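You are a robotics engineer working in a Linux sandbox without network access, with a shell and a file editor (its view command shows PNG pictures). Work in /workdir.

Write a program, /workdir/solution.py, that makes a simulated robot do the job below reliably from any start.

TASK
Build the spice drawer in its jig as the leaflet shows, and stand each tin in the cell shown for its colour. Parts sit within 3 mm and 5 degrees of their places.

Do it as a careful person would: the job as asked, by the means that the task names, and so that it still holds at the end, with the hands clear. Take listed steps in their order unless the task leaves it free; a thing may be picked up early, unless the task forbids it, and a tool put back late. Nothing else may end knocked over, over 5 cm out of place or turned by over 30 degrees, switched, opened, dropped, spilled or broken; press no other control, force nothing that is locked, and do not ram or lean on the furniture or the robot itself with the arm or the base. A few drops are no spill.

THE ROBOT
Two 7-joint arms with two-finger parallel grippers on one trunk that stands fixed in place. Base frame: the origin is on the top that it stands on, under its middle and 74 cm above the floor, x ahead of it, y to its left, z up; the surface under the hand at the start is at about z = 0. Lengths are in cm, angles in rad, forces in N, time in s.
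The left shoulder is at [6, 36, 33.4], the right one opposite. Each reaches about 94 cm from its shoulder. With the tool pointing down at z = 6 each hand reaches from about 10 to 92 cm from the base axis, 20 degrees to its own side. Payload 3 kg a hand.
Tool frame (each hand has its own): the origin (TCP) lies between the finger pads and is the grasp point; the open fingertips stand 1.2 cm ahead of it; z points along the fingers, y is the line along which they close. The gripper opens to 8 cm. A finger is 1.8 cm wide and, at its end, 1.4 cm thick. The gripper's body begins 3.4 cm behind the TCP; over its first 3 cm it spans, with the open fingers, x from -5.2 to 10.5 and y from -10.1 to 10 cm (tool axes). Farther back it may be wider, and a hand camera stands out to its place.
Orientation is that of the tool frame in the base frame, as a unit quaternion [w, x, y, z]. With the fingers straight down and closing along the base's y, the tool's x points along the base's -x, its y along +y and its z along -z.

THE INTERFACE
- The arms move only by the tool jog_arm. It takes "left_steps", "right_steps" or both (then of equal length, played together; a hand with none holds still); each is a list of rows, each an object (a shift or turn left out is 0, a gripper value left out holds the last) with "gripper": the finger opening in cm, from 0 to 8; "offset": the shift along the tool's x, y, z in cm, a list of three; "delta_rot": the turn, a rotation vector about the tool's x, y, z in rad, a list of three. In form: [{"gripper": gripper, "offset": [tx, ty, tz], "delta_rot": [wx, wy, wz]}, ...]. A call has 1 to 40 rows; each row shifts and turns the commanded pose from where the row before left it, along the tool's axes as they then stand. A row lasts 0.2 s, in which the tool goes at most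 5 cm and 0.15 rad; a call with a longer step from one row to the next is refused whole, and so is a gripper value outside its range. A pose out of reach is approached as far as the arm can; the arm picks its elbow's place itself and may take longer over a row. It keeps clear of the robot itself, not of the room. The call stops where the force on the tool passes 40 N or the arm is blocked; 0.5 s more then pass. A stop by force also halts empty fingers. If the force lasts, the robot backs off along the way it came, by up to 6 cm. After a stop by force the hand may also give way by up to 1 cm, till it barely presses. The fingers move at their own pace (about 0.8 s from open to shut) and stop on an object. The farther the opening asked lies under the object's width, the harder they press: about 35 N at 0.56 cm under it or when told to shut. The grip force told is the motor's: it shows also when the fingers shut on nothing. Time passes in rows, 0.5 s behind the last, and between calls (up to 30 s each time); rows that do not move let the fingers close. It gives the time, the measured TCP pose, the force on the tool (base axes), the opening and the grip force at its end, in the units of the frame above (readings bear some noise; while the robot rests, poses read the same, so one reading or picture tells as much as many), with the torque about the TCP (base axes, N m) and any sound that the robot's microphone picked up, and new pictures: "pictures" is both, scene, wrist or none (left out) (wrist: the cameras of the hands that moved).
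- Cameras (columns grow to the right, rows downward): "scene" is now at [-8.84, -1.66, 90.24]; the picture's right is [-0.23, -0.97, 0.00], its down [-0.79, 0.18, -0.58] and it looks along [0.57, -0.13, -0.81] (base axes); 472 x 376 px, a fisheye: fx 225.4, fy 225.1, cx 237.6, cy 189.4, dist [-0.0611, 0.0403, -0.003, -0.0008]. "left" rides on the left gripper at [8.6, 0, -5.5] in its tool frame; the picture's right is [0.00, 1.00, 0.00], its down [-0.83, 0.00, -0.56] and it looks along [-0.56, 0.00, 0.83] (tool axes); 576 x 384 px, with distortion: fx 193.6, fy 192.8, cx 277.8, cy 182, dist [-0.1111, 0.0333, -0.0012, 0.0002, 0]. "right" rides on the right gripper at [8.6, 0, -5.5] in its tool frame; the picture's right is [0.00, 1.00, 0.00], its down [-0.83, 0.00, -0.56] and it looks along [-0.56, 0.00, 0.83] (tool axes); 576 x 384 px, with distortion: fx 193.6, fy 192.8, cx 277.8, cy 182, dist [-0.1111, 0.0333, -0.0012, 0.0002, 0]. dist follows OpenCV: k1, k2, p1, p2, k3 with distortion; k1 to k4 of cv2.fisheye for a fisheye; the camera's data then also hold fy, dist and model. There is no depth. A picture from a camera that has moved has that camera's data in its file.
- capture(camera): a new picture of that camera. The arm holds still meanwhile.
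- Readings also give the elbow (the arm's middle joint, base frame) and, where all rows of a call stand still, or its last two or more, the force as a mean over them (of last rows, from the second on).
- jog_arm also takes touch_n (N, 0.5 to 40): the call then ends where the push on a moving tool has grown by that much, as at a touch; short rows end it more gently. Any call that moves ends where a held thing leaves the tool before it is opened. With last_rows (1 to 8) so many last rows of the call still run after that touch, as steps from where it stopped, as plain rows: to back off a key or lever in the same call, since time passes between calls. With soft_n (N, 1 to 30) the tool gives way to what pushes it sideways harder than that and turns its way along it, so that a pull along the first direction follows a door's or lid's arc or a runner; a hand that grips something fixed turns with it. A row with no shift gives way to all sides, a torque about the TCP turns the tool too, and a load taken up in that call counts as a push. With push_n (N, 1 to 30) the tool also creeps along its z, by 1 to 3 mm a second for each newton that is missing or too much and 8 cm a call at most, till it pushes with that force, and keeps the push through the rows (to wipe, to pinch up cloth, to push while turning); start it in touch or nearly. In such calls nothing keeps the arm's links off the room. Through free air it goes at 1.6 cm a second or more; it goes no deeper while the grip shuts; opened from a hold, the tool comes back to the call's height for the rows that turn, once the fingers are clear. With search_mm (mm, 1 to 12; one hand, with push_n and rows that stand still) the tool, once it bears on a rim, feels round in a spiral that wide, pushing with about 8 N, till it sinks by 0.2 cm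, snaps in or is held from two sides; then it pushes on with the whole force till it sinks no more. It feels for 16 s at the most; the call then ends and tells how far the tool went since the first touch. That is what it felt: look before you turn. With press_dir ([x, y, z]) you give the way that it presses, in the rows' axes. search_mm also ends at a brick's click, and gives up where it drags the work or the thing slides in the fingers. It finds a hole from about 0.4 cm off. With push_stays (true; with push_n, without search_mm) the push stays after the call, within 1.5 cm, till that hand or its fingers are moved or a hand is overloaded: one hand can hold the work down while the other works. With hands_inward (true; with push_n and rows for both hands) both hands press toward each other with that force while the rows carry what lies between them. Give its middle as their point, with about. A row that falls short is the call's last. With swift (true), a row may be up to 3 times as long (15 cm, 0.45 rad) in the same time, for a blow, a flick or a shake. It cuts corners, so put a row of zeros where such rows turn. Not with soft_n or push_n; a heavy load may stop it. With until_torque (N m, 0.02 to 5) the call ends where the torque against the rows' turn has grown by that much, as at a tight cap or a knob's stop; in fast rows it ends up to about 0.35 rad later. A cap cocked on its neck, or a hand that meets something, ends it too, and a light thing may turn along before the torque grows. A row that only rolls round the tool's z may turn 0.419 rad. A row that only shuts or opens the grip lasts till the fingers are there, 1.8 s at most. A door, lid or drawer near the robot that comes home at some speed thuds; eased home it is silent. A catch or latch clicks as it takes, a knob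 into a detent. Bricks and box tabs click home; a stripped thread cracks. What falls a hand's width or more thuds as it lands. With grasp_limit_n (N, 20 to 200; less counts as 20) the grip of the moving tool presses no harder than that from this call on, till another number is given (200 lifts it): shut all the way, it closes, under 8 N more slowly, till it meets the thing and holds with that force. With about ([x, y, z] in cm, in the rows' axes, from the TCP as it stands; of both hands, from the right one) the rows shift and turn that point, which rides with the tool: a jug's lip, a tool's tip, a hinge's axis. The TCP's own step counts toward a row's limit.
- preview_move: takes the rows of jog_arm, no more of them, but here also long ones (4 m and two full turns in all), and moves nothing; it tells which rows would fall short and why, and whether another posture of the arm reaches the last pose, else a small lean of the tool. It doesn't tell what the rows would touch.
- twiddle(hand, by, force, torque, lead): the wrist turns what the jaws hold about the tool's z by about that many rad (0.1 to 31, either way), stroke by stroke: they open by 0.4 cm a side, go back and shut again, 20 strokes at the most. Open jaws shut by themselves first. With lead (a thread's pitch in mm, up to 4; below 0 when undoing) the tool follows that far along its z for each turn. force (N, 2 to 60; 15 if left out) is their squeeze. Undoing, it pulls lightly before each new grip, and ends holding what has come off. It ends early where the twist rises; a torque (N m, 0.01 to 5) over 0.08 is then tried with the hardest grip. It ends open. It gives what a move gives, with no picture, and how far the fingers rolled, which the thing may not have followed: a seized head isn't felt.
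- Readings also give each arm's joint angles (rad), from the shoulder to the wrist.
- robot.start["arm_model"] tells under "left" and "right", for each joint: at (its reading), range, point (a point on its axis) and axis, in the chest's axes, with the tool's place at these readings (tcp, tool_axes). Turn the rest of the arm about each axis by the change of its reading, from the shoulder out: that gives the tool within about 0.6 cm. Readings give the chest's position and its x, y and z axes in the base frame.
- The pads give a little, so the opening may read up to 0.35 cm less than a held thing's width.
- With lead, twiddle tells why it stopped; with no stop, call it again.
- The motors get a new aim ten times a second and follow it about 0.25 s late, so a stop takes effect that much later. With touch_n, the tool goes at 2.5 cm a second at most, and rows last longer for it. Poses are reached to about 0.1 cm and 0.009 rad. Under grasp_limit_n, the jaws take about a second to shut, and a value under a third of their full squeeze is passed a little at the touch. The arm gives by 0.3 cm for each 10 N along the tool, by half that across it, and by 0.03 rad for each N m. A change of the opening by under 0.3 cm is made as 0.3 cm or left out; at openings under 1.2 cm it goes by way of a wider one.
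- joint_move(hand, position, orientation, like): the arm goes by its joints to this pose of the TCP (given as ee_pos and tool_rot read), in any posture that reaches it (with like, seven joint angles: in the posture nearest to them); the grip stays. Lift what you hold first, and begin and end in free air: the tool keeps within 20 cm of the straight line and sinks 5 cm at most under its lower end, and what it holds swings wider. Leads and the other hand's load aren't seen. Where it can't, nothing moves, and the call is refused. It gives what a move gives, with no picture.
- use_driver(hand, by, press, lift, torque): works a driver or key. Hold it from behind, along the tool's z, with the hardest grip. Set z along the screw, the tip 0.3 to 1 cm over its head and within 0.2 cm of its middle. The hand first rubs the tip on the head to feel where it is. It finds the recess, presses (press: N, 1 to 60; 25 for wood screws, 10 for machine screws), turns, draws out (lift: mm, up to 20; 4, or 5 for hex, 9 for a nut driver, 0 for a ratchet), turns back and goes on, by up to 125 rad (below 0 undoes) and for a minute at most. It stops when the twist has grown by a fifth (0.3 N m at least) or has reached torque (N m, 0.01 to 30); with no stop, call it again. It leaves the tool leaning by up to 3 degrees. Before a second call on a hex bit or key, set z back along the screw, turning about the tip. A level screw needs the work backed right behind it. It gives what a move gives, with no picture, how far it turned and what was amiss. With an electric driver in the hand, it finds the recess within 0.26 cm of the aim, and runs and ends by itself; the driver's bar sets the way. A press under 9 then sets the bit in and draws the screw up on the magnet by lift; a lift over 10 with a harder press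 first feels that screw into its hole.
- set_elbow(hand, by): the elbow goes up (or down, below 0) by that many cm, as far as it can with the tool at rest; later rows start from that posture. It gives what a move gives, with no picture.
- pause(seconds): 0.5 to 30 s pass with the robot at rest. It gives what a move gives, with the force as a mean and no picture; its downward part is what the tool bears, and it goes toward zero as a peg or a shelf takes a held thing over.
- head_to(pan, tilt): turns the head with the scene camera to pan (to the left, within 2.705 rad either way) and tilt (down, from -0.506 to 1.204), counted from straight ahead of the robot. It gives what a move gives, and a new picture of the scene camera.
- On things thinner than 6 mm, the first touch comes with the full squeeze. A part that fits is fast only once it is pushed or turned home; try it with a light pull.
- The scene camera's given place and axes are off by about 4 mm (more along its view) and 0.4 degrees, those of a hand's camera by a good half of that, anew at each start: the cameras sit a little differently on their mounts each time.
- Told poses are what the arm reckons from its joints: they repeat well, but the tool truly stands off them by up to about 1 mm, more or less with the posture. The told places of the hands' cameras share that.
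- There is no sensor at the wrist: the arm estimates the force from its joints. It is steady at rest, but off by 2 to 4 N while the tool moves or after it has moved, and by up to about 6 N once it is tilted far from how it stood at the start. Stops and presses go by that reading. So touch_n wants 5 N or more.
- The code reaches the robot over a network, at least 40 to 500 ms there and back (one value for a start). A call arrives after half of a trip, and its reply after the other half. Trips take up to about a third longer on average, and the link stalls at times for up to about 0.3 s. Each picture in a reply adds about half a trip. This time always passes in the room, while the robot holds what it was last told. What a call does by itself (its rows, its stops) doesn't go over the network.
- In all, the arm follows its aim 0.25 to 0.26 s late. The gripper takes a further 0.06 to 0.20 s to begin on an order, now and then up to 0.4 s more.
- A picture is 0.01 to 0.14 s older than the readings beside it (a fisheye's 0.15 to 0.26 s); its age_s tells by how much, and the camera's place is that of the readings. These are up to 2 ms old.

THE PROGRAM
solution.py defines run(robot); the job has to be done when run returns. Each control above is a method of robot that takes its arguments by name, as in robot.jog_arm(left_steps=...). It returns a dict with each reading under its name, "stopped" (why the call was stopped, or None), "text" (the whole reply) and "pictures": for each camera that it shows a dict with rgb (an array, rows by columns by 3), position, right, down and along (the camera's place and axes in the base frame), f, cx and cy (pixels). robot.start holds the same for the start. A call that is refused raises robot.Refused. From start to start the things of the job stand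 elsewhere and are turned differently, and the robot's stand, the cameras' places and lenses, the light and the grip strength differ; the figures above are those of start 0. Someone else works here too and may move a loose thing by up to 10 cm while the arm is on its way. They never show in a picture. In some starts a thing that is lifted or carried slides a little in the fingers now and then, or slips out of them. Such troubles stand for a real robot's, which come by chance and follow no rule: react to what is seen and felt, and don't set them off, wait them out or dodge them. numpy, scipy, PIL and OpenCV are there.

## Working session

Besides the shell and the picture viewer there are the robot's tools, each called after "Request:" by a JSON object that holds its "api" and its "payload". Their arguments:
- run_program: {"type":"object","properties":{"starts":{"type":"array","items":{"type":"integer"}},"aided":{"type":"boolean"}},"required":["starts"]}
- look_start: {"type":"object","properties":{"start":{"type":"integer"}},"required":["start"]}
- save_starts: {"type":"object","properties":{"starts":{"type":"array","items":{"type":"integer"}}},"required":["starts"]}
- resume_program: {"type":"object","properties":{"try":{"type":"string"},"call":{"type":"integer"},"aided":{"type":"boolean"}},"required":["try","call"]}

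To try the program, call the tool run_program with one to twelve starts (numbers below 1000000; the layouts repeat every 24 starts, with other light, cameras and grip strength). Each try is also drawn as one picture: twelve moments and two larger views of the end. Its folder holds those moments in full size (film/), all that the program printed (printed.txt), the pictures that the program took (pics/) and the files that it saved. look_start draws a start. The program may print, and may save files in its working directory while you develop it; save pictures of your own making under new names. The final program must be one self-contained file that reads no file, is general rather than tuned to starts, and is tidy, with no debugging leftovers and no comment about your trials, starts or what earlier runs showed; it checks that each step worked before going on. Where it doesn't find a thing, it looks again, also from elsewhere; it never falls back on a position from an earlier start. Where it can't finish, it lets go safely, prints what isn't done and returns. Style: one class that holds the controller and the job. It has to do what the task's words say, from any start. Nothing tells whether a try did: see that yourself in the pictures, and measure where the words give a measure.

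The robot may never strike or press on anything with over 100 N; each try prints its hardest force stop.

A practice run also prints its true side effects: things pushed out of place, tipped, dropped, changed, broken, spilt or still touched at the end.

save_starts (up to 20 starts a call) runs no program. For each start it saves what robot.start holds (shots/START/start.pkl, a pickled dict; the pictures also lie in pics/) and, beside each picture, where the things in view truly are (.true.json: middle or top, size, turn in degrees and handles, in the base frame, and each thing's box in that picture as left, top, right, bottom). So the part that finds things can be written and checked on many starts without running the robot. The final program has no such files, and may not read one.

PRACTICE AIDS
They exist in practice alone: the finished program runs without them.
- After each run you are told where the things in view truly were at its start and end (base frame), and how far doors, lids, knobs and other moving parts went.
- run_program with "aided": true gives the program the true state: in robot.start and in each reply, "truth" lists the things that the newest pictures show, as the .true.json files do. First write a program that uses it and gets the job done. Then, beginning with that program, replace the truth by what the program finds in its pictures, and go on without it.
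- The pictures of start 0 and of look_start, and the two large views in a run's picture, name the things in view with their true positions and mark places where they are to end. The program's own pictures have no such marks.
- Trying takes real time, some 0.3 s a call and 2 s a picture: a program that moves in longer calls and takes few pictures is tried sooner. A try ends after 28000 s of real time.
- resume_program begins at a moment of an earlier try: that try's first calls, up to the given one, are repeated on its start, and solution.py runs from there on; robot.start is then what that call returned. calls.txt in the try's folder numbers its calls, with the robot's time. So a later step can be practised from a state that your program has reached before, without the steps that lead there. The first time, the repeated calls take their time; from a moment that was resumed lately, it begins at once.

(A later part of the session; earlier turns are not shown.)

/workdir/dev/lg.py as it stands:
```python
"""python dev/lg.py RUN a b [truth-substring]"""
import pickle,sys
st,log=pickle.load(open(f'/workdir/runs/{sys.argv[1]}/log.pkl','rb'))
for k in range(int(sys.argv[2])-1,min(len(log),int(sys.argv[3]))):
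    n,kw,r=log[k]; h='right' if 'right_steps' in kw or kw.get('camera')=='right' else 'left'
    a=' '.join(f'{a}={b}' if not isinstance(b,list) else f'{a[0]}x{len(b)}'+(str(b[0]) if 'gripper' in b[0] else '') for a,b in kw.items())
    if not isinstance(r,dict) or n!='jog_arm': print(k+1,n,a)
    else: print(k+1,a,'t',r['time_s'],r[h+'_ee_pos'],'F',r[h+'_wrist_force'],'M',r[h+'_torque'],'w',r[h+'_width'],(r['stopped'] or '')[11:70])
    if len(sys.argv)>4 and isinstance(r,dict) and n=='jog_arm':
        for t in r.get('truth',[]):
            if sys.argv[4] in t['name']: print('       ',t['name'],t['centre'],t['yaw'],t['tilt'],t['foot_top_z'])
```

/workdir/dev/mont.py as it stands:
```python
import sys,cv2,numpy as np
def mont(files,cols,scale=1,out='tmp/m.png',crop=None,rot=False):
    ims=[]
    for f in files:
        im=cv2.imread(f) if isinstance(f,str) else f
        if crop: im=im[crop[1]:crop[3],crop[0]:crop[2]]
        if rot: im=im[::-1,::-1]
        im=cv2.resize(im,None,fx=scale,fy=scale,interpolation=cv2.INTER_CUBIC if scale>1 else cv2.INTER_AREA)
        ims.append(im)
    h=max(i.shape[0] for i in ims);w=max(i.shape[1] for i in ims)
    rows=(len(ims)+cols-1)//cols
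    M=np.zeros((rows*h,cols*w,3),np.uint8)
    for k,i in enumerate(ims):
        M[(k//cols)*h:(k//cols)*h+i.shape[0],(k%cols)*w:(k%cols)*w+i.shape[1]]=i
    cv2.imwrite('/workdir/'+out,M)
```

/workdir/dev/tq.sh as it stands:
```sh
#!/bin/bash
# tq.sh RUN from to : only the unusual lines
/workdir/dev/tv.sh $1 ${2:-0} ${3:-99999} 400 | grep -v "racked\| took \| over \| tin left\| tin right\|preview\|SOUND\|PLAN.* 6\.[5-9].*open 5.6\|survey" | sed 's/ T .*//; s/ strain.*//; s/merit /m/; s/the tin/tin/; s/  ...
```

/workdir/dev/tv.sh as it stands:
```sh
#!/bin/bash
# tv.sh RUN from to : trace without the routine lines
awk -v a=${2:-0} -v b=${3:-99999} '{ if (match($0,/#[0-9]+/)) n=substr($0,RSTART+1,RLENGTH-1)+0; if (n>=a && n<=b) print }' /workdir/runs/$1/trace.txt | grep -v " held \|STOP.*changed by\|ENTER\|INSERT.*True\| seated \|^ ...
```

```bash
cd /workdir; cat src/h_boards.py
```

```text
    # ------------------------------------------------------------ boards: from the rack into the drawer

    def rack(self, board, x):
        """Suppose the board to stand upright in its lane, that far along."""
        self.put(board, make_frame(pose((x, *board.racked[1:3, 3])), self.jig, make_play(RACKED), board.shape))
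        board.astray = False

    def grip_pose(self, board, along, pitch=0.0):
        T = self.pose_of(board)
        return downward(carry(T, (along, 0, board.height - 0.6)), yaw_of(T), pitch)

    def sight_racked(self, board, along, pitch=0.0):
        """Hover over a board in the rack and see where it stands. Gives the pose to grip it in."""
        hand = self.left
        self.grip(hand, board.thick + 1.4)
        self.travel(hand, shifted(self.grip_pose(board, along, pitch), (0, 0, 4.5)), 14)
        view, x = self.look(hand), relative(board.frame)[0, 3]
        for reach in (1.5, 10):
            self.rack(board, x)
            self.stage([view], [board.frame])
            search([view], board.frame, grid([0], span(0.25, 0.05), [0], [0], [0], [0]), 1.0)
            view.bodies = [make_frame(pose(), board.frame, shape=crosswise(board.shape))]
            search([view], view.bodies[0], grid(span(reach, 0.05), [0], [0], [0], [0], [0]), 1.0, board.frame, reach / 3)
            view.bodies = [board.frame]
            fit([view], [board.frame.play])
            if found_share(board.frame) > 0.45:
                return self.grip_pose(board, along, pitch)
        self.rack(board, x)
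        return self.lose(board, 'is not in its lane')

    def draw_out(self, board):
        """Slide a board that stands too near the shoulder along its lane till the upright hand reaches it."""
        hand, along = self.left, min(board.half - 1.4, 6.5)
        lane = world(board.frame)[:3, 0]
        start = carry(world(board.frame), (board.grip, 0, 0))
        by = next(d for d in np.arange(0, 60, 0.5) if np.linalg.norm((start + d * lane)[:2] - hand.shoulder) > 31)
        if by < 0.6:
            return
        radius = polar(hand, self.grip_pose(board, along))[0]
        self.clasp(hand, board, self.sight_racked(board, along, -0.05 * max(32 - radius, 0)), board.thick)
        before = self.tool(hand)[:3, 3]
        slid = self.slide(hand, by * lane + (0, 0, 0.1), 0.5, touch_n=15)
        board.frame.local = board.frame.local @ pose(((self.tool(hand)[:3, 3] - before) @ lane, 0, 0))
        self.release(hand, board.thick + 1.4, 4)
        if not slid:
            raise RuntimeError(f'the {board.name} sticks in its lane')

    def take_board(self, board):
        hand = self.left
        self.draw_out(board)
        self.clasp(hand, board, self.sight_racked(board, board.grip), board.thick)
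        x, _, z = carry(inverse(self.tool(hand)), world(board.frame)[:3, 3])
        self.put(board, make_frame(pose((x, 0, z), (0, np.pi, 0)), play=make_play(HELD), shape=board.shape), hand)
        board.lane, board.astray = self.pose_of(board), True
        view = self.look(hand)
        self.sight_held(hand, [view], [])
        board.marks = top_marks(board, view)
        self.to_height(hand, 12, 1.5)

    def sight_held(self, hand, views, built):
        """Measure the thing in the hand and what is built in the same pictures."""
        held = hand.load.frame
        self.stage(views, built)
        for view in views:
            view.bodies.append(make_frame(held.local, view.tool, held.play, held.shape))
        fit(views, [frame.play for frame in [held, hand.mount] + built + [view.tool for view in views]], (5, 4, 3, 2))

    def sits_level(self, board, view):
        """Whether the board is still level in the fingers. Notes how far it has slid down in them. On every fourth
        try the picture isn't asked, and touch alone decides."""
        if board.tries % 4 == 0:
            return True
        along, down, tilt = slip_of(board.marks, view)
        if abs(down - board.marks.slid) > 0.15:
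            board.frame.local = shifted(board.frame.local, (0, 0, down - board.marks.slid))
            board.marks.slid = down
        return abs(along) < 0.22 and -0.25 < down < 0.65 and abs(tilt) < (0.035 if board.half > 10 else 0.135)

    def hosts(self, board):
        """The boards in the drawer that this one crosses."""
        return [host for host in self.boards if host.done and abs(host.seated[:3, 0] @ board.seated[:3, 0]) < 0.5]

    def slot_pose(self, board):
        """Where a board has to stand to meet the slots of those that it crosses."""
        nominal, crossings = world(self.jig) @ board.seated, []
        for host in self.hosts(board):
            point = np.array([carry(inverse(board.seated), host.seated[:3, 3])[0], 0, 3])
            moved = inverse(nominal) @ world(host.frame) @ inverse(host.seated) @ board.seated
            crossings.append((point[0], *(carry(moved, point) - point)[:2]))
        if len(crossings) < 2:
            return nominal
        along, dx, dy = np.transpose(crossings)
        yaw, y = np.polyfit(along, dy, 1)
        return nominal @ pose((dx.mean(), y, 0), (0, 0, yaw))

    def over_slot(self, board, foot, nudge=(0, 0)):
        """The tool pose that holds the board's foot at that height, in line with its slots."""
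        return self.slot_pose(board) @ pose((*nudge, foot - FLOOR)) @ inverse(relative(board.frame))

    def line_up(self, board, foot, nudge, views):
        """Bring the board's foot to that height, in line with its slots. Gives the shift that is still missing, or
        None where the board has moved in the fingers."""
        hand, ends = self.left, grid((-board.half, board.half), [0], [0])
        for tries in range(4):
            views = views + [self.look(hand)]
            if not self.sits_level(board, views[-1]):
                return None
            self.sight_held(hand, views, self.built())
            tool, goal = world(views[-1].tool), self.over_slot(board, foot, nudge)
            miss = carry(goal @ relative(board.frame), ends) - carry(tool @ relative(board.frame), ends)
            if tries == 3 or np.all(np.abs(miss) < (0.08, 0.08, 0.25)):
                return miss.mean(0)
            above = shifted(goal, (0, 0, 0.7))
            self.jog(hand, rows_through([tool, above], 0.7) + rows_through([above, goal], 0.18))

    def enter(self, board, entry, nudge, views):
        """Line the board up over its slots and start it in them. Tells whether it went in level."""
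        hand, miss = self.left, self.line_up(board, entry + 0.35, nudge, views)
        if miss is None:
            return False
        held = relative(board.frame)
        hover = shifted(self.tool(hand), miss * (0.6, 0.6, 1)) @ held
        way = [hover @ pose((x, 0, z), (0, pitch, 0)) @ inverse(held) for x, z, pitch in board.way_in]
        return self.move(hand, *way, step=0.13, touch_n=15) and self.sits_level(board, self.look(hand))

    def insert(self, board, nudge):
        """Lower the board through its slots as far as it goes freely. Tells whether it has entered them all."""
        hand, views = self.left, []
        hover = self.over_slot(board, board.entries[0][0] + 1.2, (board.entries[0][1], 0))
        if board.half > 12:
            self.travel(hand, hover @ pose((7, 0, 0)), 15)
            views = [self.look(hand)]
            self.move(hand, hover)
        else:
            self.travel(hand, hover, 15)
        for k, (entry, shift) in enumerate(board.entries):
            if k and not self.to_height(hand, self.over_slot(board, entry + 0.35)[2, 3], 0.2, touch_n=12):
                return False
            if not self.enter(board, entry, np.add(nudge, (shift, 0)), views):
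                return False
        end = self.over_slot(board, FLOOR + board.drop)[2, 3]
        self.to_height(hand, end, 0.2, touch_n=12)
        return self.tool(hand)[2, 3] < end + 0.6 or self.sits_level(board, self.look(hand))

    def press_home(self, board):
        """Press on a board with shut fingers, and feel whether its top is down where it belongs."""
        hand = self.left
        top = self.grip_pose(board, board.grip) @ pose((0, 0, -1.8))
        self.grip(hand, 0)
        if apart(self.tool(hand), top)[0] > 6 or apart(self.tool(hand), top)[1] > 0.1:
            self.travel(hand, shifted(top, (0, 0, 5)), 12)
        self.move(hand, shifted(top, (0, 0, 3)), shifted(top, (0, 0, 0.5)), step=0.4, touch_n=12)
        for force in (12, 28):
            touched = not self.to_height(hand, top[2, 3] - 0.3 - force / 20, 0.12, touch_n=force)
            seated = touched and -0.6 < self.tool(hand)[2, 3] - top[2, 3] < 0.25
            if seated or not touched:
                break
        self.to_height(hand, 11)
        if not seated:
            self.lose(board, 'does not sit in its place')

    def seat(self, board):
        """Let go of a board that stands in its slots, and press it home."""
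        held = self.holder(board)
        self.put(board, make_frame(board.seated, self.jig, make_play(SEATED), board.shape))
        if held:
            self.release(held, board.thick + 1.2, 11 - self.tool(held)[2, 3])
        self.press_home(board)
        board.done = True

    def mount_board(self, board):
        """Bring a board one step on: into its slots or, if it has gone astray, back to its lane."""
        if board.astray:
            return self.fetch_back(board)
        self.take_board(board)
        board.tries += 1
        if not self.insert(board, NUDGES[(board.tries - 1) % len(NUDGES)]):
            raise RuntimeError(f'the {board.name} does not go into its slots')
        return self.seat(board)

    # ------------------------------------------------------------ boards: back to the rack

    def pick_up(self, board):
        hand = self.left
        for grip in islice(board_grips(hand, board, world(board.frame), self.obstacles(board, spacing=0.7)), 40):
            if self.approach(hand, board, grip.pose, grip.opening):
                self.take(hand, board, grip.pose, grip.width, grip.held)
                self.move(hand, raised(self.tool(hand), 4), step=0.4)
                return board.tried.clear()
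        board.tried.clear()
        return self.lose(board, 'lies where no hand can take it')

    def pass_right(self, board):
        """Give the board's end to the right hand, which turns it upright."""
        left, right, held = self.left, self.right, relative(board.frame)
        roll = min((np.pi / 2, -np.pi / 2, np.pi), key=lambda roll: (
            HANDOVER @ pose(turn=(0, 0, roll)) @ inverse(held @ end_hold(board)))[2, 2])
        grip = HANDOVER @ pose(turn=(0, 0, roll))
        self.travel(left, grip @ inverse(held @ end_hold(board)), 27)
        self.grip(right, 6)
        self.travel(right, HANDOVER @ pose((0, 0, -7)), 27)
        right.rolled = True
        self.move(right, self.tool(right) @ pose(turn=(0, 0, roll / 2)), grip @ pose((0, 0, -7)))
        self.clasp(right, board, grip, board.thick, grip @ pose((0, 0, -4)))
        self.put(board, make_frame(inverse(end_hold(board)), shape=board.shape), right)
        self.release(left, self.width(left) + 2, 7)
        self.unroll(right)

    def unroll(self, hand):
        """Turn a hand back about its fingers, after it was turned to take a board's end."""
        if hand.rolled:
            tool = self.tool(hand)
            roll = wrap(turn_of(inverse(HANDOVER) @ tool)[2] - 0.8) + 0.8
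            self.move(hand, *[tool @ pose(turn=(0, 0, -roll * part)) for part in (0.5, 1)])
            hand.rolled = False

    def pass_left(self, board):
        """See how the right hand holds the board, and take it over by its top."""
        left, right = self.left, self.right
        self.grip(left, board.thick + 3)
        hover = shifted(self.grip_pose(board, min(board.grip, 0)), (0, 0, 5))
        views = [self.look_from(left, hover @ pose((0, y, z)), 27) for y, z in ((9, -2), (0, 0))]
        end = make_frame(self.pose_of(board) @ pose(end_hold(board)[:3, 3]), play=make_play((0.3, 0.2, 0.3, 0.02, 0.03, 0.01)))
        body = make_frame(pose(-end_hold(board)[:3, 3]), end, shape=board.shape)
        self.stage(views, [body])
        search(views, body, grid(span(0.6, 0.2), span(0.3, 0.15), span(0.9, 0.15), [0], span(0.2, 0.01) - 0.1, [0]), 1.3, end)
        fit(views, [end.play])
        board.frame.local = inverse(self.tool(right)) @ world(body)
        local = downward((min(board.grip, 0), 0, board.height - 0.6))
        self.take(left, board, world(body) @ local, board.thick, inverse(local))
        self.grip(right, 6)
        self.move(right, self.tool(right) @ pose((0, 0, -7)), step=2)

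    def put_back(self, board):
        """Stand the held board in its lane again, which levels it."""
        hand, lane = self.left, world(self.jig) @ board.racked if board.lane is None else board.lane
        self.make_room_for(hand)
        if self.tool(hand)[2, 3] < 14:
            self.to_height(hand, 14, 0.4)
        for along in (0, 3, 6):
            goal = lane @ pose((along, 0, 0)) @ inverse(relative(board.frame))
            if way := self.way_to(hand, shifted(goal, (0, 0, 6.5)), then=[goal]):
                break
        self.follow(hand, way)

        def lower(aside):
            over = shifted(goal, aside * lane[:3, 1])
            self.move(hand, shifted(over, (0, 0, self.tool(hand)[2, 3] - over[2, 3] + 0.6)), step=0.3)
            self.move(hand, shifted(over, (0, 0, -1)), step=0.2, touch_n=10)
            return self.tool(hand)[2, 3] - over[2, 3]

        heights = {}
        for aside in (0, 0.15, -0.15, 0.3, -0.3):
            heights[aside] = lower(aside)
            if heights[aside] < max(0.5, max(heights.values()) - 0.8):
                break
            self.to_height(hand, goal[2, 3] + heights[aside] + 1.2, 0.4)
        else:
            if lower(min(heights, key=heights.get)) > max(heights.values()) - 0.8:
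                raise RuntimeError(f'the {board.name} does not go into its lane')
        self.rack(board, (inverse(world(self.jig)) @ self.pose_of(board))[0, 3])
        self.release(hand, board.thick + 1.2)

    def fetch_back(self, board):
        """Bring a board back to its lane, unless it has fallen right into its slots."""
        if not self.holder(board):
            offs = [inverse(world(self.jig) @ board.seated) @ world(board.frame) @ twin for twin in board.twins]
            if any(np.abs(off[:3, 3]).max() < 0.6 and np.linalg.norm(turn_of(off)) < 0.2 for off in offs):
                return self.seat(board)
            self.pick_up(board)
        if self.left.load and relative(board.frame)[2, 2] > -0.75:
            self.pass_right(board)
        if self.right.load:
            self.pass_left(board)
        self.put_back(board)
        for host in self.hosts(board):
            self.press_home(host)
```

```bash
cd /workdir; cat src/f_fallen.py
```

```text
# ---------------------------------------------------------------- finding a thing that has fallen

CHART_STEP, CHART_HALF = 0.15, 27
LIKELY, FAIR, SURE = 0.3, 0.44, 0.56


def shades(colours):
    """Colours as two ratios and a brightness, scaled to about what tells them apart."""
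    r, g, b = np.moveaxis(np.log(colours + 6), -1, 0)
    return np.stack([(r - g) / 0.025, (g - b) / 0.03, (r + g + b) / 1.2], -1)


def make_chart(view, centre):
    """A view as cast on the table: for each ray its shade, the known body that it meets (or -1), and how high up."""
    eye, steps = eye_of(view), span(CHART_HALF, CHART_STEP)
    middle = eye + (centre - eye) * eye[2] / (eye[2] - centre[2])
    points, size = grid(middle[0] + steps, middle[1] + steps, [0]), (len(steps), len(steps))
    pixels, depths = project(view, points), np.array([meets(body, eye, points) for body in view.screens])
    tops = np.where(in_picture(view, pixels), eye[2] * (1 - depths.min(0).clip(0, 1)), eye[2])
    return Record(eye=eye, corner=points[0, :2], tops=maximum_filter(tops.reshape(size), 3, mode='constant', cval=eye[2]),
                  bodies=np.where(depths.min(0) < 1, depths.argmin(0), -1).reshape(size),
                  shades=shades(sample(cv2.GaussianBlur(view.rgb, (0, 0), 0.7), pixels)).reshape(*size, 3))


def shades_of(bodies, charts):
    return np.concatenate([c.shades[~maximum_filter(~np.isin(c.bodies, bodies), 3) & (c.tops < 15)] for c in charts])


def density(known, asked):
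    """How common each asked shade is among the known ones."""
    bins = [np.round(s + (40, 40, 0)).astype(int).clip(0, (99, 99, 15)) for s in (known, asked)]
    counts = np.zeros((100, 100, 16))
    np.add.at(counts, tuple(bins[0].T), 1 / len(known))
    return gaussian_filter(counts, 1.0)[tuple(np.moveaxis(bins[1], -1, 0))]


def weigh_charts(charts, own, alike):
    """Note for each ray how much its shade speaks for a thing with these shades rather than for the known scene.

    Known bodies that look alike, and patches too broad for the thing, don't speak for it."""
    bodies, open_, seen = (np.array([part(c) for c in charts]) for part in
                           (lambda c: c.bodies, lambda c: c.tops < 15, lambda c: c.shades))
    like, odds, fitting = np.isin(bodies, alike), -np.ones(bodies.shape), density(own, seen) + 1e-6
    for caution in (0.5, 2, 3):
        usual = caution * density(seen[open_ & ~like & (gaussian_filter(odds, (0, 2, 2)) < 0.2)], seen)
        odds = (fitting - usual) / (fitting + usual)
        like |= np.isin(bodies, [k for k in np.unique(bodies[open_])
                                 if k >= 0 and np.mean(odds[open_ & (bodies == k)] > 0) > 0.3])
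    odds = np.where(maximum_filter(like, (1, 5, 5)), odds.clip(None, 0.05), odds)
    odds -= (gaussian_filter(np.where(open_, odds, -1), (0, 25, 25)) + 0.3).clip(0) * 1.5 * (odds > 0) * odds
    for chart, part in zip(charts, np.float32(odds)):
        chart.odds = part


def lattice(count):
    """Points spread evenly over a square about zero, no two in line."""
    k = np.arange(count) + 0.5
    return np.c_[k / count, k * 0.618 % 1] - 0.5


def board_skin(board):
    """Patches of a board's surface about its middle, in opposite pairs: midpoint, way to either patch, area."""
    length, count = 2 * board.half, int(board.half) + 10
    (u, v), (s, t) = lattice(2 * count).T, lattice(count).T
    mids = np.r_[np.c_[u * length, 0 * u, v * board.height], np.c_[s * length, t * board.thick, 0 * s]]
    ways = np.repeat([(0, board.thick / 2, 0), (0, 0, board.height / 2)], (2 * count, count), 0)
    return mids, ways, np.repeat([board.height / 2, board.thick], (2 * count, count)) * length / count


def tin_skin():
    parts = []
    for radius, low, high, count in ((TIN_RADIUS, 0, 4.8, 40), (CAP_RADIUS, 4.8, TIN_TOP, 20)):
        u, v = (lattice(count) + 0.5).T
        parts.append((np.outer(low + u * (high - low), (0, 0, 1)), ring(radius, 0, np.pi * v),
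                      np.full(count, np.pi * radius * (high - low) / count)))
    u, v = (lattice(24) + 0.5).T
    half = np.where(TIN_RADIUS * np.sqrt(u) < CAP_RADIUS, TIN_TOP, 4.8) / 2
    parts.append((ring(TIN_RADIUS * np.sqrt(u), half, 2 * np.pi * v), np.outer(half, (0, 0, 1)),
                  np.full(24, np.pi * TIN_RADIUS ** 2 / 24)))
    mids, ways, areas = map(np.concatenate, zip(*parts))
    return mids - (0, 0, TIN_TOP / 2), ways, areas


def cover_scores(charts, skin, places, turns):
    """For each pose of a thing how much of the rays that it would cover speaks for it, less what speaks against."""
    mids, ways, areas = (np.float32(part) for part in skin)
    turns = np.float32(turns.as_matrix().transpose(1, 0, 2))
    mids, ways = turns @ mids.T + np.float32(places.T[..., None]), turns @ ways.T
    areas, scores = areas / np.linalg.norm(skin[1], axis=1).astype(np.float32), 0
    for chart in charts:
        eye = np.float32(chart.eye)[:, None, None]
        facing = ((eye - mids) * ways).sum(0)
        points = mids + np.sign(facing) * ways
        gain = eye[2] / (eye[2] - points[2].clip(None, 14))
        i, j = ((eye[:2] + (points[:2] - eye[:2]) * gain - np.float32(chart.corner)[:, None, None]) / CHART_STEP
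                + 0.5).astype(np.int32).clip(0, len(chart.tops) - 1)
        shown = chart.odds[i, j] * (points[2] > chart.tops[i, j] - 0.3)
        scores += (shown * np.abs(facing) * gain ** 3) @ areas / chart.eye[2]
    return scores / len(charts)


def make_solids(frames, centre, step=0.2):
    """A test of whether points lie in one of these bodies or under the table, or too high for a thing at rest."""
    axes = [centre[0] + span(26, step), centre[1] + span(26, step), np.arange(-0.3, 14.6, step)]
    points = grid(*axes)
    full = (points[:, 2] < 0) | (points[:, 2] > 14.3)
    for frame in frames:
        local = carry(inverse(world(frame)), points)
        near = np.flatnonzero(within(local, bounds(frame.shape.blocks.transpose(0, 2, 1).reshape(-1, 3))[None]))
        full[near] |= within(local[near], frame.shape.blocks)
    full = full.reshape([len(axis) for axis in axes])
    return lambda p: full[tuple(np.moveaxis(((p - points[0]) / step + 0.5).astype(int).clip(0, np.array(full.shape) - 1), -1, 0))]


def climb(merit, places, turns, size, rounds=((3000, 1.0), (1200, 0.7), (500, 0.4), (200, 0.2), (100, 0.1))):
    """Improve the best of many poses by ever smaller random steps. Gives them, the best first."""
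    random = np.random.default_rng(0)
    merits = np.concatenate([merit(places[k:k + 2000], turns[k:k + 2000]) for k in range(0, len(places), 2000)])
    for count, step in rounds:
        best = np.argsort(-merits)[:count * 10]
        cells = np.unique(places[best] // 4, axis=0, return_inverse=True)[1].ravel()
        crowded = np.concatenate([np.flatnonzero(cells == cell)[count // 6:] for cell in np.unique(cells)])
        best = np.delete(best, crowded)[:count]
        places, turns, merits = places[best], turns[best], merits[best]
        for _ in range(round(16 / step ** 0.7)):
            shift, turn = random.normal(0, step, (2, *places.shape)) * (random.random((2, *places.shape)) < 0.5)
            new_places, new_turns = places + turns.apply(shift * size[0]), turns * Rotation.from_rotvec(turn * size[1])
            new_merits = merit(new_places, new_turns)
            better = new_merits > merits
            places, merits = np.where(better[:, None], new_places, places), np.maximum(merits, new_merits)
            turns = Rotation.from_quat(np.where(better[:, None], new_turns.as_quat(), turns.as_quat()))
    return [pose(places[k], turns[k].as_rotvec()) for k in np.argsort(-merits)]


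def likely_poses(charts, skin, solid, lost, swing, count=150000):
    """Distinct poses of a thing's middle that suit the charts, sought about the one in which it was lost; and the
    measure by which they are judged."""
    random, half = np.random.default_rng(0), (np.abs(skin[0]) + np.abs(skin[1])).max(0)
    core = np.r_[skin[0] + 0.6 * skin[1], skin[0] - 0.6 * skin[1]][::3]

    def merit(places, turns, weight=0.12):
        clashes = solid(core @ turns.as_matrix().transpose(0, 2, 1) + places[:, None]).mean(1)
        return cover_scores(charts, skin, places, turns) * np.exp(-weight * places[:, 2]) - clashes * skin[2].sum()

    places = np.c_[random.laplace(lost[:2, 3], 4, (count, 2)), random.uniform(0.5, 9, count)]
    angles = random.laplace((yaw_of(lost), 0, 0), (swing, 1.5 / half[0], 1.5), (count, 3))
    steps, found = np.array([0.5 + half / 10, 1 / np.maximum(half[[1, 2, 0]], half[[2, 0, 1]])]), []
    for T in climb(merit, places, Rotation.from_euler('ZYX', angles), steps):
        if all(apart(T, other)[0] > 0.6 or abs(T[:3, 2] @ other[:3, 2]) < 0.97 for other in found):
            found.append(T)
    return found, lambda T: merit(T[None, :3, 3], Rotation.from_matrix(T[None, :3, :3]), 0)[0] / skin[2].sum()


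def middle_of(thing):
    return pose((0, 0, thing.height / 2))


def match_tin(views, tin, T):
    """The pose of a tin whose middle lies about as T, with its cap to the side at which the edges show best."""
    tried = []
    for turn in (0, np.pi):
        middle = make_frame(T @ pose(turn=(turn, 0, 0)), play=make_play((0.3, 0.3, 0.3, 0.15, 0.15, 0)))
        for reach in (4, 2):
            for view in views:
                view.bodies = [facing(view, make_frame(inverse(middle_of(tin)), middle), FALLEN_TIN)]
            fit(views, [middle.play], (reach, reach))
        tried.append((edge_merit(views), world(middle)))
    return max(tried, key=lambda entry: entry[0])


def match_board(views, board, T):
    """The pose of a board whose middle lies about as T, the way round in which its ends and notches show best."""
    middle, tried = make_frame(T, play=make_play((0, 0.3, 0.3, 0.2, 0.03, 0.03))), []
    whole, ends = (make_frame(inverse(middle_of(board)), middle, shape=s) for s in (board.shape, crosswise(board.shape)))
    for view in views:
        view.bodies = [whole]
    fit(views, [middle.play])
    rebase(middle, (0.2, 0.2, 0.2, 0.05, 0.02, 0.02))
    for view in views:
        view.bodies = [ends]
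    for middle.local in [middle.local @ pose(turn=turn) for turn in np.pi * np.eye(4, 3)]:
        shown = search(views, ends, grid(span(2, 0.1), [0], [0], [0], [0], [0]), 1.0, middle)
        tried.append((shown - 2.5 * apart(middle.local, board.lost)[1], middle.local))
    middle.local = max(tried, key=lambda entry: entry[0])[1]
    for view in views:
        view.bodies = [whole]
    fit(views, [middle.play])
    return edge_merit(views), world(middle)


def best_match(views, thing, centre, wooden):
    """The likeliest pose of a lost thing around a place, and how sure it is: sure enough from SURE on."""
    charts, screens = [make_chart(view, centre) for view in views], views[0].screens
    if thing.shape is TIN:
        own = np.concatenate([shades(thing.colours) * (k, k, 1) + (0, 0, d) for k in (0.85, 1, 1.15) for d in (-1, 0, 1)])
        alike, skin, swing, match = [], tin_skin(), 3.0, match_tin
    else:
        alike = [k for k, body in enumerate(screens) if any(body is wood for wood in wooden)]
        own = shades_of(alike, charts)
        if len(own) < 3000:
            own = np.r_[own, shades_of(alike, [make_chart(view, world(wooden[0])[:3, 3]) for view in views])]
        skin, swing, match = board_skin(thing), 0.4, match_board
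    if len(own) < 100:
        return thing.lost, 0.0
    weigh_charts(charts, own, alike)
    guesses, cover = likely_poses(charts, skin, make_solids(screens, centre), pose(centre, (0, 0, yaw_of(thing.lost))), swing)
    tried = [match(views, thing, T) for T in guesses[:6]]
    jolts = np.random.default_rng(0).normal(0, (0.3, 0.3, 0.3, 0.25, 0.1 * swing, 0.02), (6, 6))
    for jolt in jolts:
        best = max(tried, key=lambda entry: entry[0] + cover(entry[1]))[1]
        tried.append(match(views, thing, best @ pose(jolt[:3], jolt[3:])))
    edges, T = max(tried, key=lambda entry: entry[0] + cover(entry[1]))
    return T @ inverse(middle_of(thing)), edges + min(cover(T), 0.1)
```

```bash
cd /workdir; dev/tq.sh 042_start90 0 99999 130 | tail -70
```

```text
{'short 3': 8, 'short divider 1': 15, 'left side': 4, 'back': 6, 'short divider 2': 2, 'short divider 4': 7}
#63 DROP left side [36.06 28.38 12.04]
#65 TROUBLE the left side has slipped out of the fingers m0.00
#78 MATCH left side [37.12 28.35] m0.15 [31.68 3.39 8.95] t 44
#91 MATCH left side [31.12 33.35] m0.27 [38.83 33.89 9.23] t 33
#104 MATCH left side [37.12 8.35] m0.43 [37.22 29.34 3.35] t 41
#117 MATCH left side [37.22 29.34] m0.24 [63.55 22.21 7.92] t 38
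#130 MATCH left side [37.12 48.35] m0.42 [36.44 29.41 4.24] t 22
#143 MATCH left side [36.44 29.41] m0.36 [62.75 24.5 5.6] t 68
#156 MATCH left side [19.12 28.35] m0.23 [20.85 50.93 7.51] t 10
#169 MATCH left side [51.12 28.35] m0.49 [35.38 31.76 6.37] t 117
#182 MATCH left side [35.38 31.76] m0.29 [41.7 33.36 8.02] t 36
#195 MATCH left side [23.12 -1.65] m0.21 [51.36 -15.79 7.1] t 9
#211 MATCH left side [47.12 -9.65] m0.35 [66.33 -6.18 2.73] t 91
#221 MATCH left side [66.33 -6.18] m0.31 [65.45 -5.3 3.98] t 44
#221 TROUBLE the left side is not found m0.32
#236 MATCH left side [37.12 28.35] m0.31 [62.36 23.84 5.9] t 25
#249 MATCH left side [62.36 23.84] m0.28 [61.93 2.63 5.11] t 133
#262 MATCH left side [31.12 33.35] m0.23 [40.43 30.67 6.66] t 52
#275 MATCH left side [37.12 8.35] m0.77 [37.2 28.55 3.37] t 2
#288 MATCH left side [37.2 28.55] m0.20 [62.42 22.67 6.55] t 48
#301 MATCH left side [37.12 48.35] m0.42 [36.58 29.07 3.48] t 22
#314 MATCH left side [36.58 29.07] m0.29 [62.53 23.31 8.56] t 12
#327 MATCH left side [19.12 28.35] m0.30 [19.55 47.44 7.6] t 37
#340 MATCH left side [19.55 47.44] m0.56 [36.57 29.01 4.47] t 32
#353 MATCH left side [51.12 28.35] m0.41 [36.89 32.04 7.4] t 45
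#366 MATCH left side [36.89 32.04] m0.75 [37.07 28.56 3.16] t 1
#366 GIVEUP left side
```

```bash
cd /workdir; cat dev/sh.py; cat dev/harvest.py; cat dev/hm.py; python dev/lg.py 042_start90 62 80 | cut -c1-150
```

```text
"""python dev/sh.py RUN scale cols call call ... : montage of raw pictures by call number"""
import sys,pickle,cv2,numpy as np; sys.path.insert(0,'/workdir/dev')
from mont import mont
st,log=pickle.load(open(f'/workdir/runs/{sys.argv[1]}/log.pkl','rb')); ims=[]
for k in sys.argv[4:]:
    for cam,p in log[int(k)-1][2]['pictures'].items():
        im=cv2.imdecode(p['rgb'],1)[...,::-1]
        im=np.ascontiguousarray(im if cam=='scene' else im[::-1,::-1])
        cv2.putText(im,k,(5,20),0,.6,(0,255,255),2); ims.append(im)
mont(ims,int(sys.argv[3]),float(sys.argv[2]))
"""harvest.py RUN... : replay with the run's own solution.py; pickle state, views and truth at each match_around"""
import sys, pickle, cv2, contextlib, io, numpy as np
class Done(BaseException): pass
for run_ in sys.argv[1:]:
    G = {'__name__': 'sol'}; exec(compile(open(f'/workdir/runs/{run_}/solution.py').read(), 'solution.py', 'exec'), G)
    class Tape:
        class Refused(Exception): pass
        def __init__(s): s.start, s.log = pickle.load(open(f'/workdir/runs/{run_}/log.pkl', 'rb')); s.k = 0
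        def __getattr__(s, name):
            def call(**kw):
                if s.k >= len(s.log): raise Done()
                n, _, r = s.log[s.k]
                if n != name: print(run_, 'DIVERGED at', s.k + 1, n, name, file=sys.stderr); raise Done()
                s.k += 1
                if isinstance(r, str): raise s.Refused(r)
                for p in r.get('pictures', {}).values():
                    if p['rgb'].ndim < 3: p['rgb'] = cv2.imdecode(p['rgb'], 1)
                return r
            return call
    look = G['Job'].look_around
    def look_around(job, point):
        views = look(job, point); f = sys._getframe(1); thing = f.f_locals.get('thing')
        state = {k: v for k, v in vars(job).items() if k != 'robot' and not callable(v)}
        keep = [v.rgb for v in views]
        for v in views: v.rgb = v.rgb.astype(np.uint8)
        truths = [r['truth'] for _, _, r in job.robot.log[-14:] if isinstance(r, dict) and 'truth' in r]
        pickle.dump((state, views, thing and thing.name, point, truths), open(f'/workdir/tmp/h/{run_}_{job.robot.n}.pkl', 'wb'))
        for v, k in zip(views, keep): v.rgb = k
        return views
    G['Job'].look_around = look_around
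    with contextlib.redirect_stdout(io.StringIO()):
        try: G['run'](G['Spy'](Tape()))
        except Done: pass
"""hm.py pattern [mod k]: run match_around on harvested looks"""
import sys; sys.path.insert(0,'/workdir/dev')
exec(open('/workdir/dev/ft.py').read())
_s=open('/workdir/src/f_fallen.py').read()
exec(compile(_s.replace("    return T @ inverse(middle_of(thing))","    globals()['PARTS']=(edges,cover(T))\n    return T @ inverse(middle_of(thing))"),'ff','exec'))
NAMES='paprika sage turmeric pepper mace juniper salt cloves basil sumac'.split()
def harvested(f):
    st,views,name,point,truths=pickle.load(open(f,'rb'))
    job=Job.__new__(Job); vars(job).update(st); job.robot=Yes()
    for t in job.tins:
        t.shape=TIN
        if t.frame: t.frame.shape=TIN
    for b,n in zip(job.boards,make_boards()):
        b.shape=n.shape
        if b.frame: b.frame.shape=n.shape
    for v in views: v.rgb=v.rgb.astype(np.float32)
    job.look_around=lambda p: views
    thing=next((t for t in job.boards+job.tins if t.name==name),None)
    T={}
    for tr in truths:
        for t in tr: T[t['name']]=t
    return job,views,thing,np.array(point[:2]),T
def spice(job,t): return NAMES[[x.name for x in job.tins].index(t.name)]
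if __name__=='__main__':
    fs=sorted(glob.glob('/workdir/tmp/h/'+sys.argv[1]+'.pkl'),key=lambda f:(f.rsplit('_',1)[0],int(f.rsplit('_',1)[1][:-4])))
    if len(sys.argv)>2: fs=fs[int(sys.argv[3])::int(sys.argv[2])]
    for f in fs:
        job,views,thing,point,T=harvested(f)
        if thing is None or thing.shape is not TIN: continue
        t0=time.process_time(); before=[t.frame is not None for t in job.tins]
        P,m=job.match_around(thing,point); mid=(P@middle_of(thing))[:3,3]
        near=min(list(T.values()) or [dict(name='?',centre=[0,0,0])],key=lambda t:np.linalg.norm(np.array(t['centre'])-mid)); me=[t for n,t in T.items() if spice(job,thing) in n]
        d=np.linalg.norm(np.array(near['centre'])-mid)
        print(os.path.basename(f)[:-4],spice(job,thing),len(views),'m %.2f'%m,'parts',np.round(globals().get('PARTS',[0]),2),mid.round(1),'tilt %.0f'%np.degrees(np.arccos(P[2,2])),'| near',near['name'][:14],'%.1f'%d,'| own',me and (me[0]['centre'],me[0]['tilt']),'lost:',[spice(job,t) for t,b in zip(job.tins,before) if b and not t.frame],'%.0fs'%(time.process_time()-t0),flush=True)
62 capture camera=left
63 lx5 t 103.5 [36.06, 28.38, 12.04] F [1.8, 1.7, -1.7] M [-0.19, 0.22, -0.03] w 2.37 
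64 pause seconds=1
65 lx1{'gripper': 0.0} t 106.3 [36.06, 28.38, 12.03] F [1.6, 1.6, -1.6] M [-0.19, 0.19, -0.03] w 0.0 
66 lx1{'gripper': 0.0} t 107.1 [36.06, 28.38, 12.03] F [1.6, 1.7, -1.7] M [-0.2, 0.2, -0.04] w 0.0 
67 preview_move lx8
68 lx8 t 109.5 [34.26, 17.26, 20.92] F [0.9, 2.2, -0.9] M [-0.16, 0.11, 0.1] w 0.0 
69 capture camera=left
70 preview_move lx7
71 lx7 t 111.8 [39.59, 32.13, 20.96] F [1.6, 0.3, -0.4] M [0.16, 0.09, 0.14] w 0.0 
72 capture camera=left
73 preview_move lx8
74 lx8 t 114.3 [48.82, 40.43, 20.99] F [0.0, -0.6, -1.0] M [0.14, -0.05, 0.05] w 0.0 
75 capture camera=left
76 preview_move lx8
77 lx8 t 116.9 [46.26, 20.55, 21.0] F [1.3, 1.1, -1.3] M [-0.09, 0.22, 0.13] w 0.0 
78 capture camera=left
79 lx1{'gripper': 0.0} t 131.3 [46.26, 20.6, 20.98] F [1.3, 1.1, -1.2] M [-0.1, 0.22, 0.13] w 0.0 
80 preview_move lx8
```

```bash
cd /workdir; for s in 91 87 88; do echo == $s; dev/tq.sh 042_start$s 0 99999 130 | tail -42; done
```

```text
== 91
{'right side': 3, 'short 2': 10, 'short divider 4': 4, 'short divider 1': 5, 'back': 15, 'left side': 9}
#68 DROP left side [38.75 12.38 13.75]
#70 TROUBLE the left side has slipped out of the fingers m0.00
#83 MATCH left side [39.8 12.39] m0.67 [39.68 12.35 3.49] t 1
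#98 DROP right side [36.17 22.22 12.04]
#100 TROUBLE the right side has slipped out of the fingers m0.65
#113 MATCH right side [37.16 22.21] m0.33 [36.6 21.34 3.97] t 87
#126 MATCH right side [31.16 27.21] m0.50 [37.1 20.5 2.5] t 93
#139 MATCH right side [37.1 20.5] m0.32 [37.15 20.79 3.91] t 92
#152 MATCH right side [37.16 2.21] m0.35 [37.11 21.89 2.97] t 64
#165 MATCH right side [37.11 21.89] m0.35 [37.04 22.05 4.55] t 63
#178 MATCH right side [37.16 42.21] m0.39 [37.45 22.86 4.63] t 128
#191 MATCH right side [37.45 22.86] m0.32 [36.82 21.28 3.22] t 76
#204 MATCH right side [19.16 22.21] m0.31 [36.71 20.72 4.15] t 81
#217 MATCH right side [36.71 20.72] m0.34 [35.24 21.9 4.31] t 75
#230 MATCH right side [51.16 22.21] m0.35 [33.9 23. 6.89] t 50
#243 MATCH right side [33.9 23.] m0.32 [35.43 21.03 3.44] t 110
#258 MATCH right side [23.16 -7.79] m0.22 [34.47 16.08 6.85] t 49
#271 MATCH right side [47.16 -15.79] m0.32 [67.81 -18.12 3.89] t 15
#287 MATCH right side [67.81 -18.12] m0.46 [66.35 -13.06 3.88] t 63
#287 TROUBLE the right side lies where no hand can take it m0.35
#287 GIVEUP right side
== 87
{'short 3': 8, 'front long divider': 3, 'left side': 11, 'short divider 4': 6, 'right side': 5, 'short divider 2': 2}
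#68 DROP left side [39. 12.3 13.33]
#70 TROUBLE the left side has slipped out of the fingers m0.00
#83 MATCH left side [39.99 12.33] m0.81 [39.57 12.43 3.37] t 3
#100 DROP right side [37.55 19.99 15.05]
#102 TROUBLE the right side has slipped out of the fingers m0.71
#115 MATCH right side [38.58 20.] m0.71 [36.96 19.92 2.41] t 91
#115 TROUBLE the right side lies where no hand can take it m0.65
#128 MATCH right side [36.97 22.52] m0.71 [36.97 19.92 2.34] t 89
#128 TROUBLE the right side lies where no hand can take it m0.66
#141 MATCH right side [37. 22.52] m0.70 [36.95 19.91 2.34] t 89
#141 TROUBLE the right side lies where no hand can take it m0.65
#154 MATCH right side [36.98 22.51] m0.69 [36.98 19.91 2.29] t 89
#154 TROUBLE the right side lies where no hand can take it m0.63
#154 GIVEUP right side
== 88
{'short 2': 13, 'short divider 4': 12, 'short divider 1': 6, 'left side': 9, 'right side': 5, 'rear long divider': 15}
#67 DROP left side [38.87 12.33 13.65]
#69 TROUBLE the left side has slipped out of the fingers m0.00
#82 MATCH left side [39.86 12.33] m0.79 [39.59 12.33 4.51] t 4
#85 PLAN left side [39.79 12.3 1.92] left [40.96 -0.62 6.5 0.61 0.08 -0.01] open 2.6
 #96 PUT BACK [37.14 18.54 0.62]
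#138 DROP right side [37.56 19.64 15.05]
#140 TROUBLE the right side has slipped out of the fingers m0.69
#153 MATCH right side [38.53 19.78] m0.69 [37.16 22.18 3.27] t 1
#156 PLAN right side [37.14 22.12 0.67] left [34.09 -0.42 5.27 0.42 -0.01 -0.02] open 2.6
 #167 PUT BACK [37.26 22.22 0.64]
#176 TROUBLE the right side has slipped out of the fingers m0.67
#189 MATCH right side [37.33 22.14] m0.57 [37.15 23.43 3.5] t 54
#192 PLAN right side [37.15 21.33 1.97] left [32.98 -0.33 5.17 0.34 -0. -0.34] open 3.7
#197 TROUBLE the right side is not between the fingers m0.62
#210 MATCH right side [37.15 21.33] m0.51 [37.07 22.75 4.33] t 77
#223 MATCH right side [31.15 26.33] m0.42 [36.55 25.31 6.77] t 65
#236 MATCH right side [36.55 25.31] m0.61 [37.18 23.73 3.38] t 46
#239 PLAN right side [37.17 21.86 1.57] left [33.07 -0.34 4.86 0.34 -0. -0.2] open 4.1
 #240 STOP stopped in row 6 (left hand): the force on the tool passed its limit at 40 N (the readings are from after the [37.15, 2
#242 TROUBLE the right side is not between the fingers m0.58
#255 MATCH right side [37.17 21.86] m0.67 [37.21 23.74 3.34] t 46
#255 GIVEUP right side
```

```bash
cd /workdir; python dev/sh.py 042_start90 1.0 2 69 72 75 78; cp tmp/m.png tmp/m90.png; python dev/sh.py 042_start91 1.0 2 104 107 110 113; cp tmp/m.png tmp/m91.png; export OMP_NUM_THREADS=1 OPENBLAS_NUM_THREADS=1; (nohup python dev/harvest.py 042_start90 042_start87 > tmp/hv1.txt 2>&1 &); (nohup python dev/harvest.py 042_start91 042_start88 042_start89 042_start92 > tmp/hv2.txt 2>&1 &) ; ls tmp/h | cut -d_ -f1,2 | sort | uniq -c
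```

```text
     17 032_start73
      3 032_start74
     13 032_start75
     25 032_start76
     14 032_start77
      3 032_start78
     23 032_start79
     16 032_start80
      9 034_start73
     20 034_start74
     28 034_start76
     13 034_start77
```

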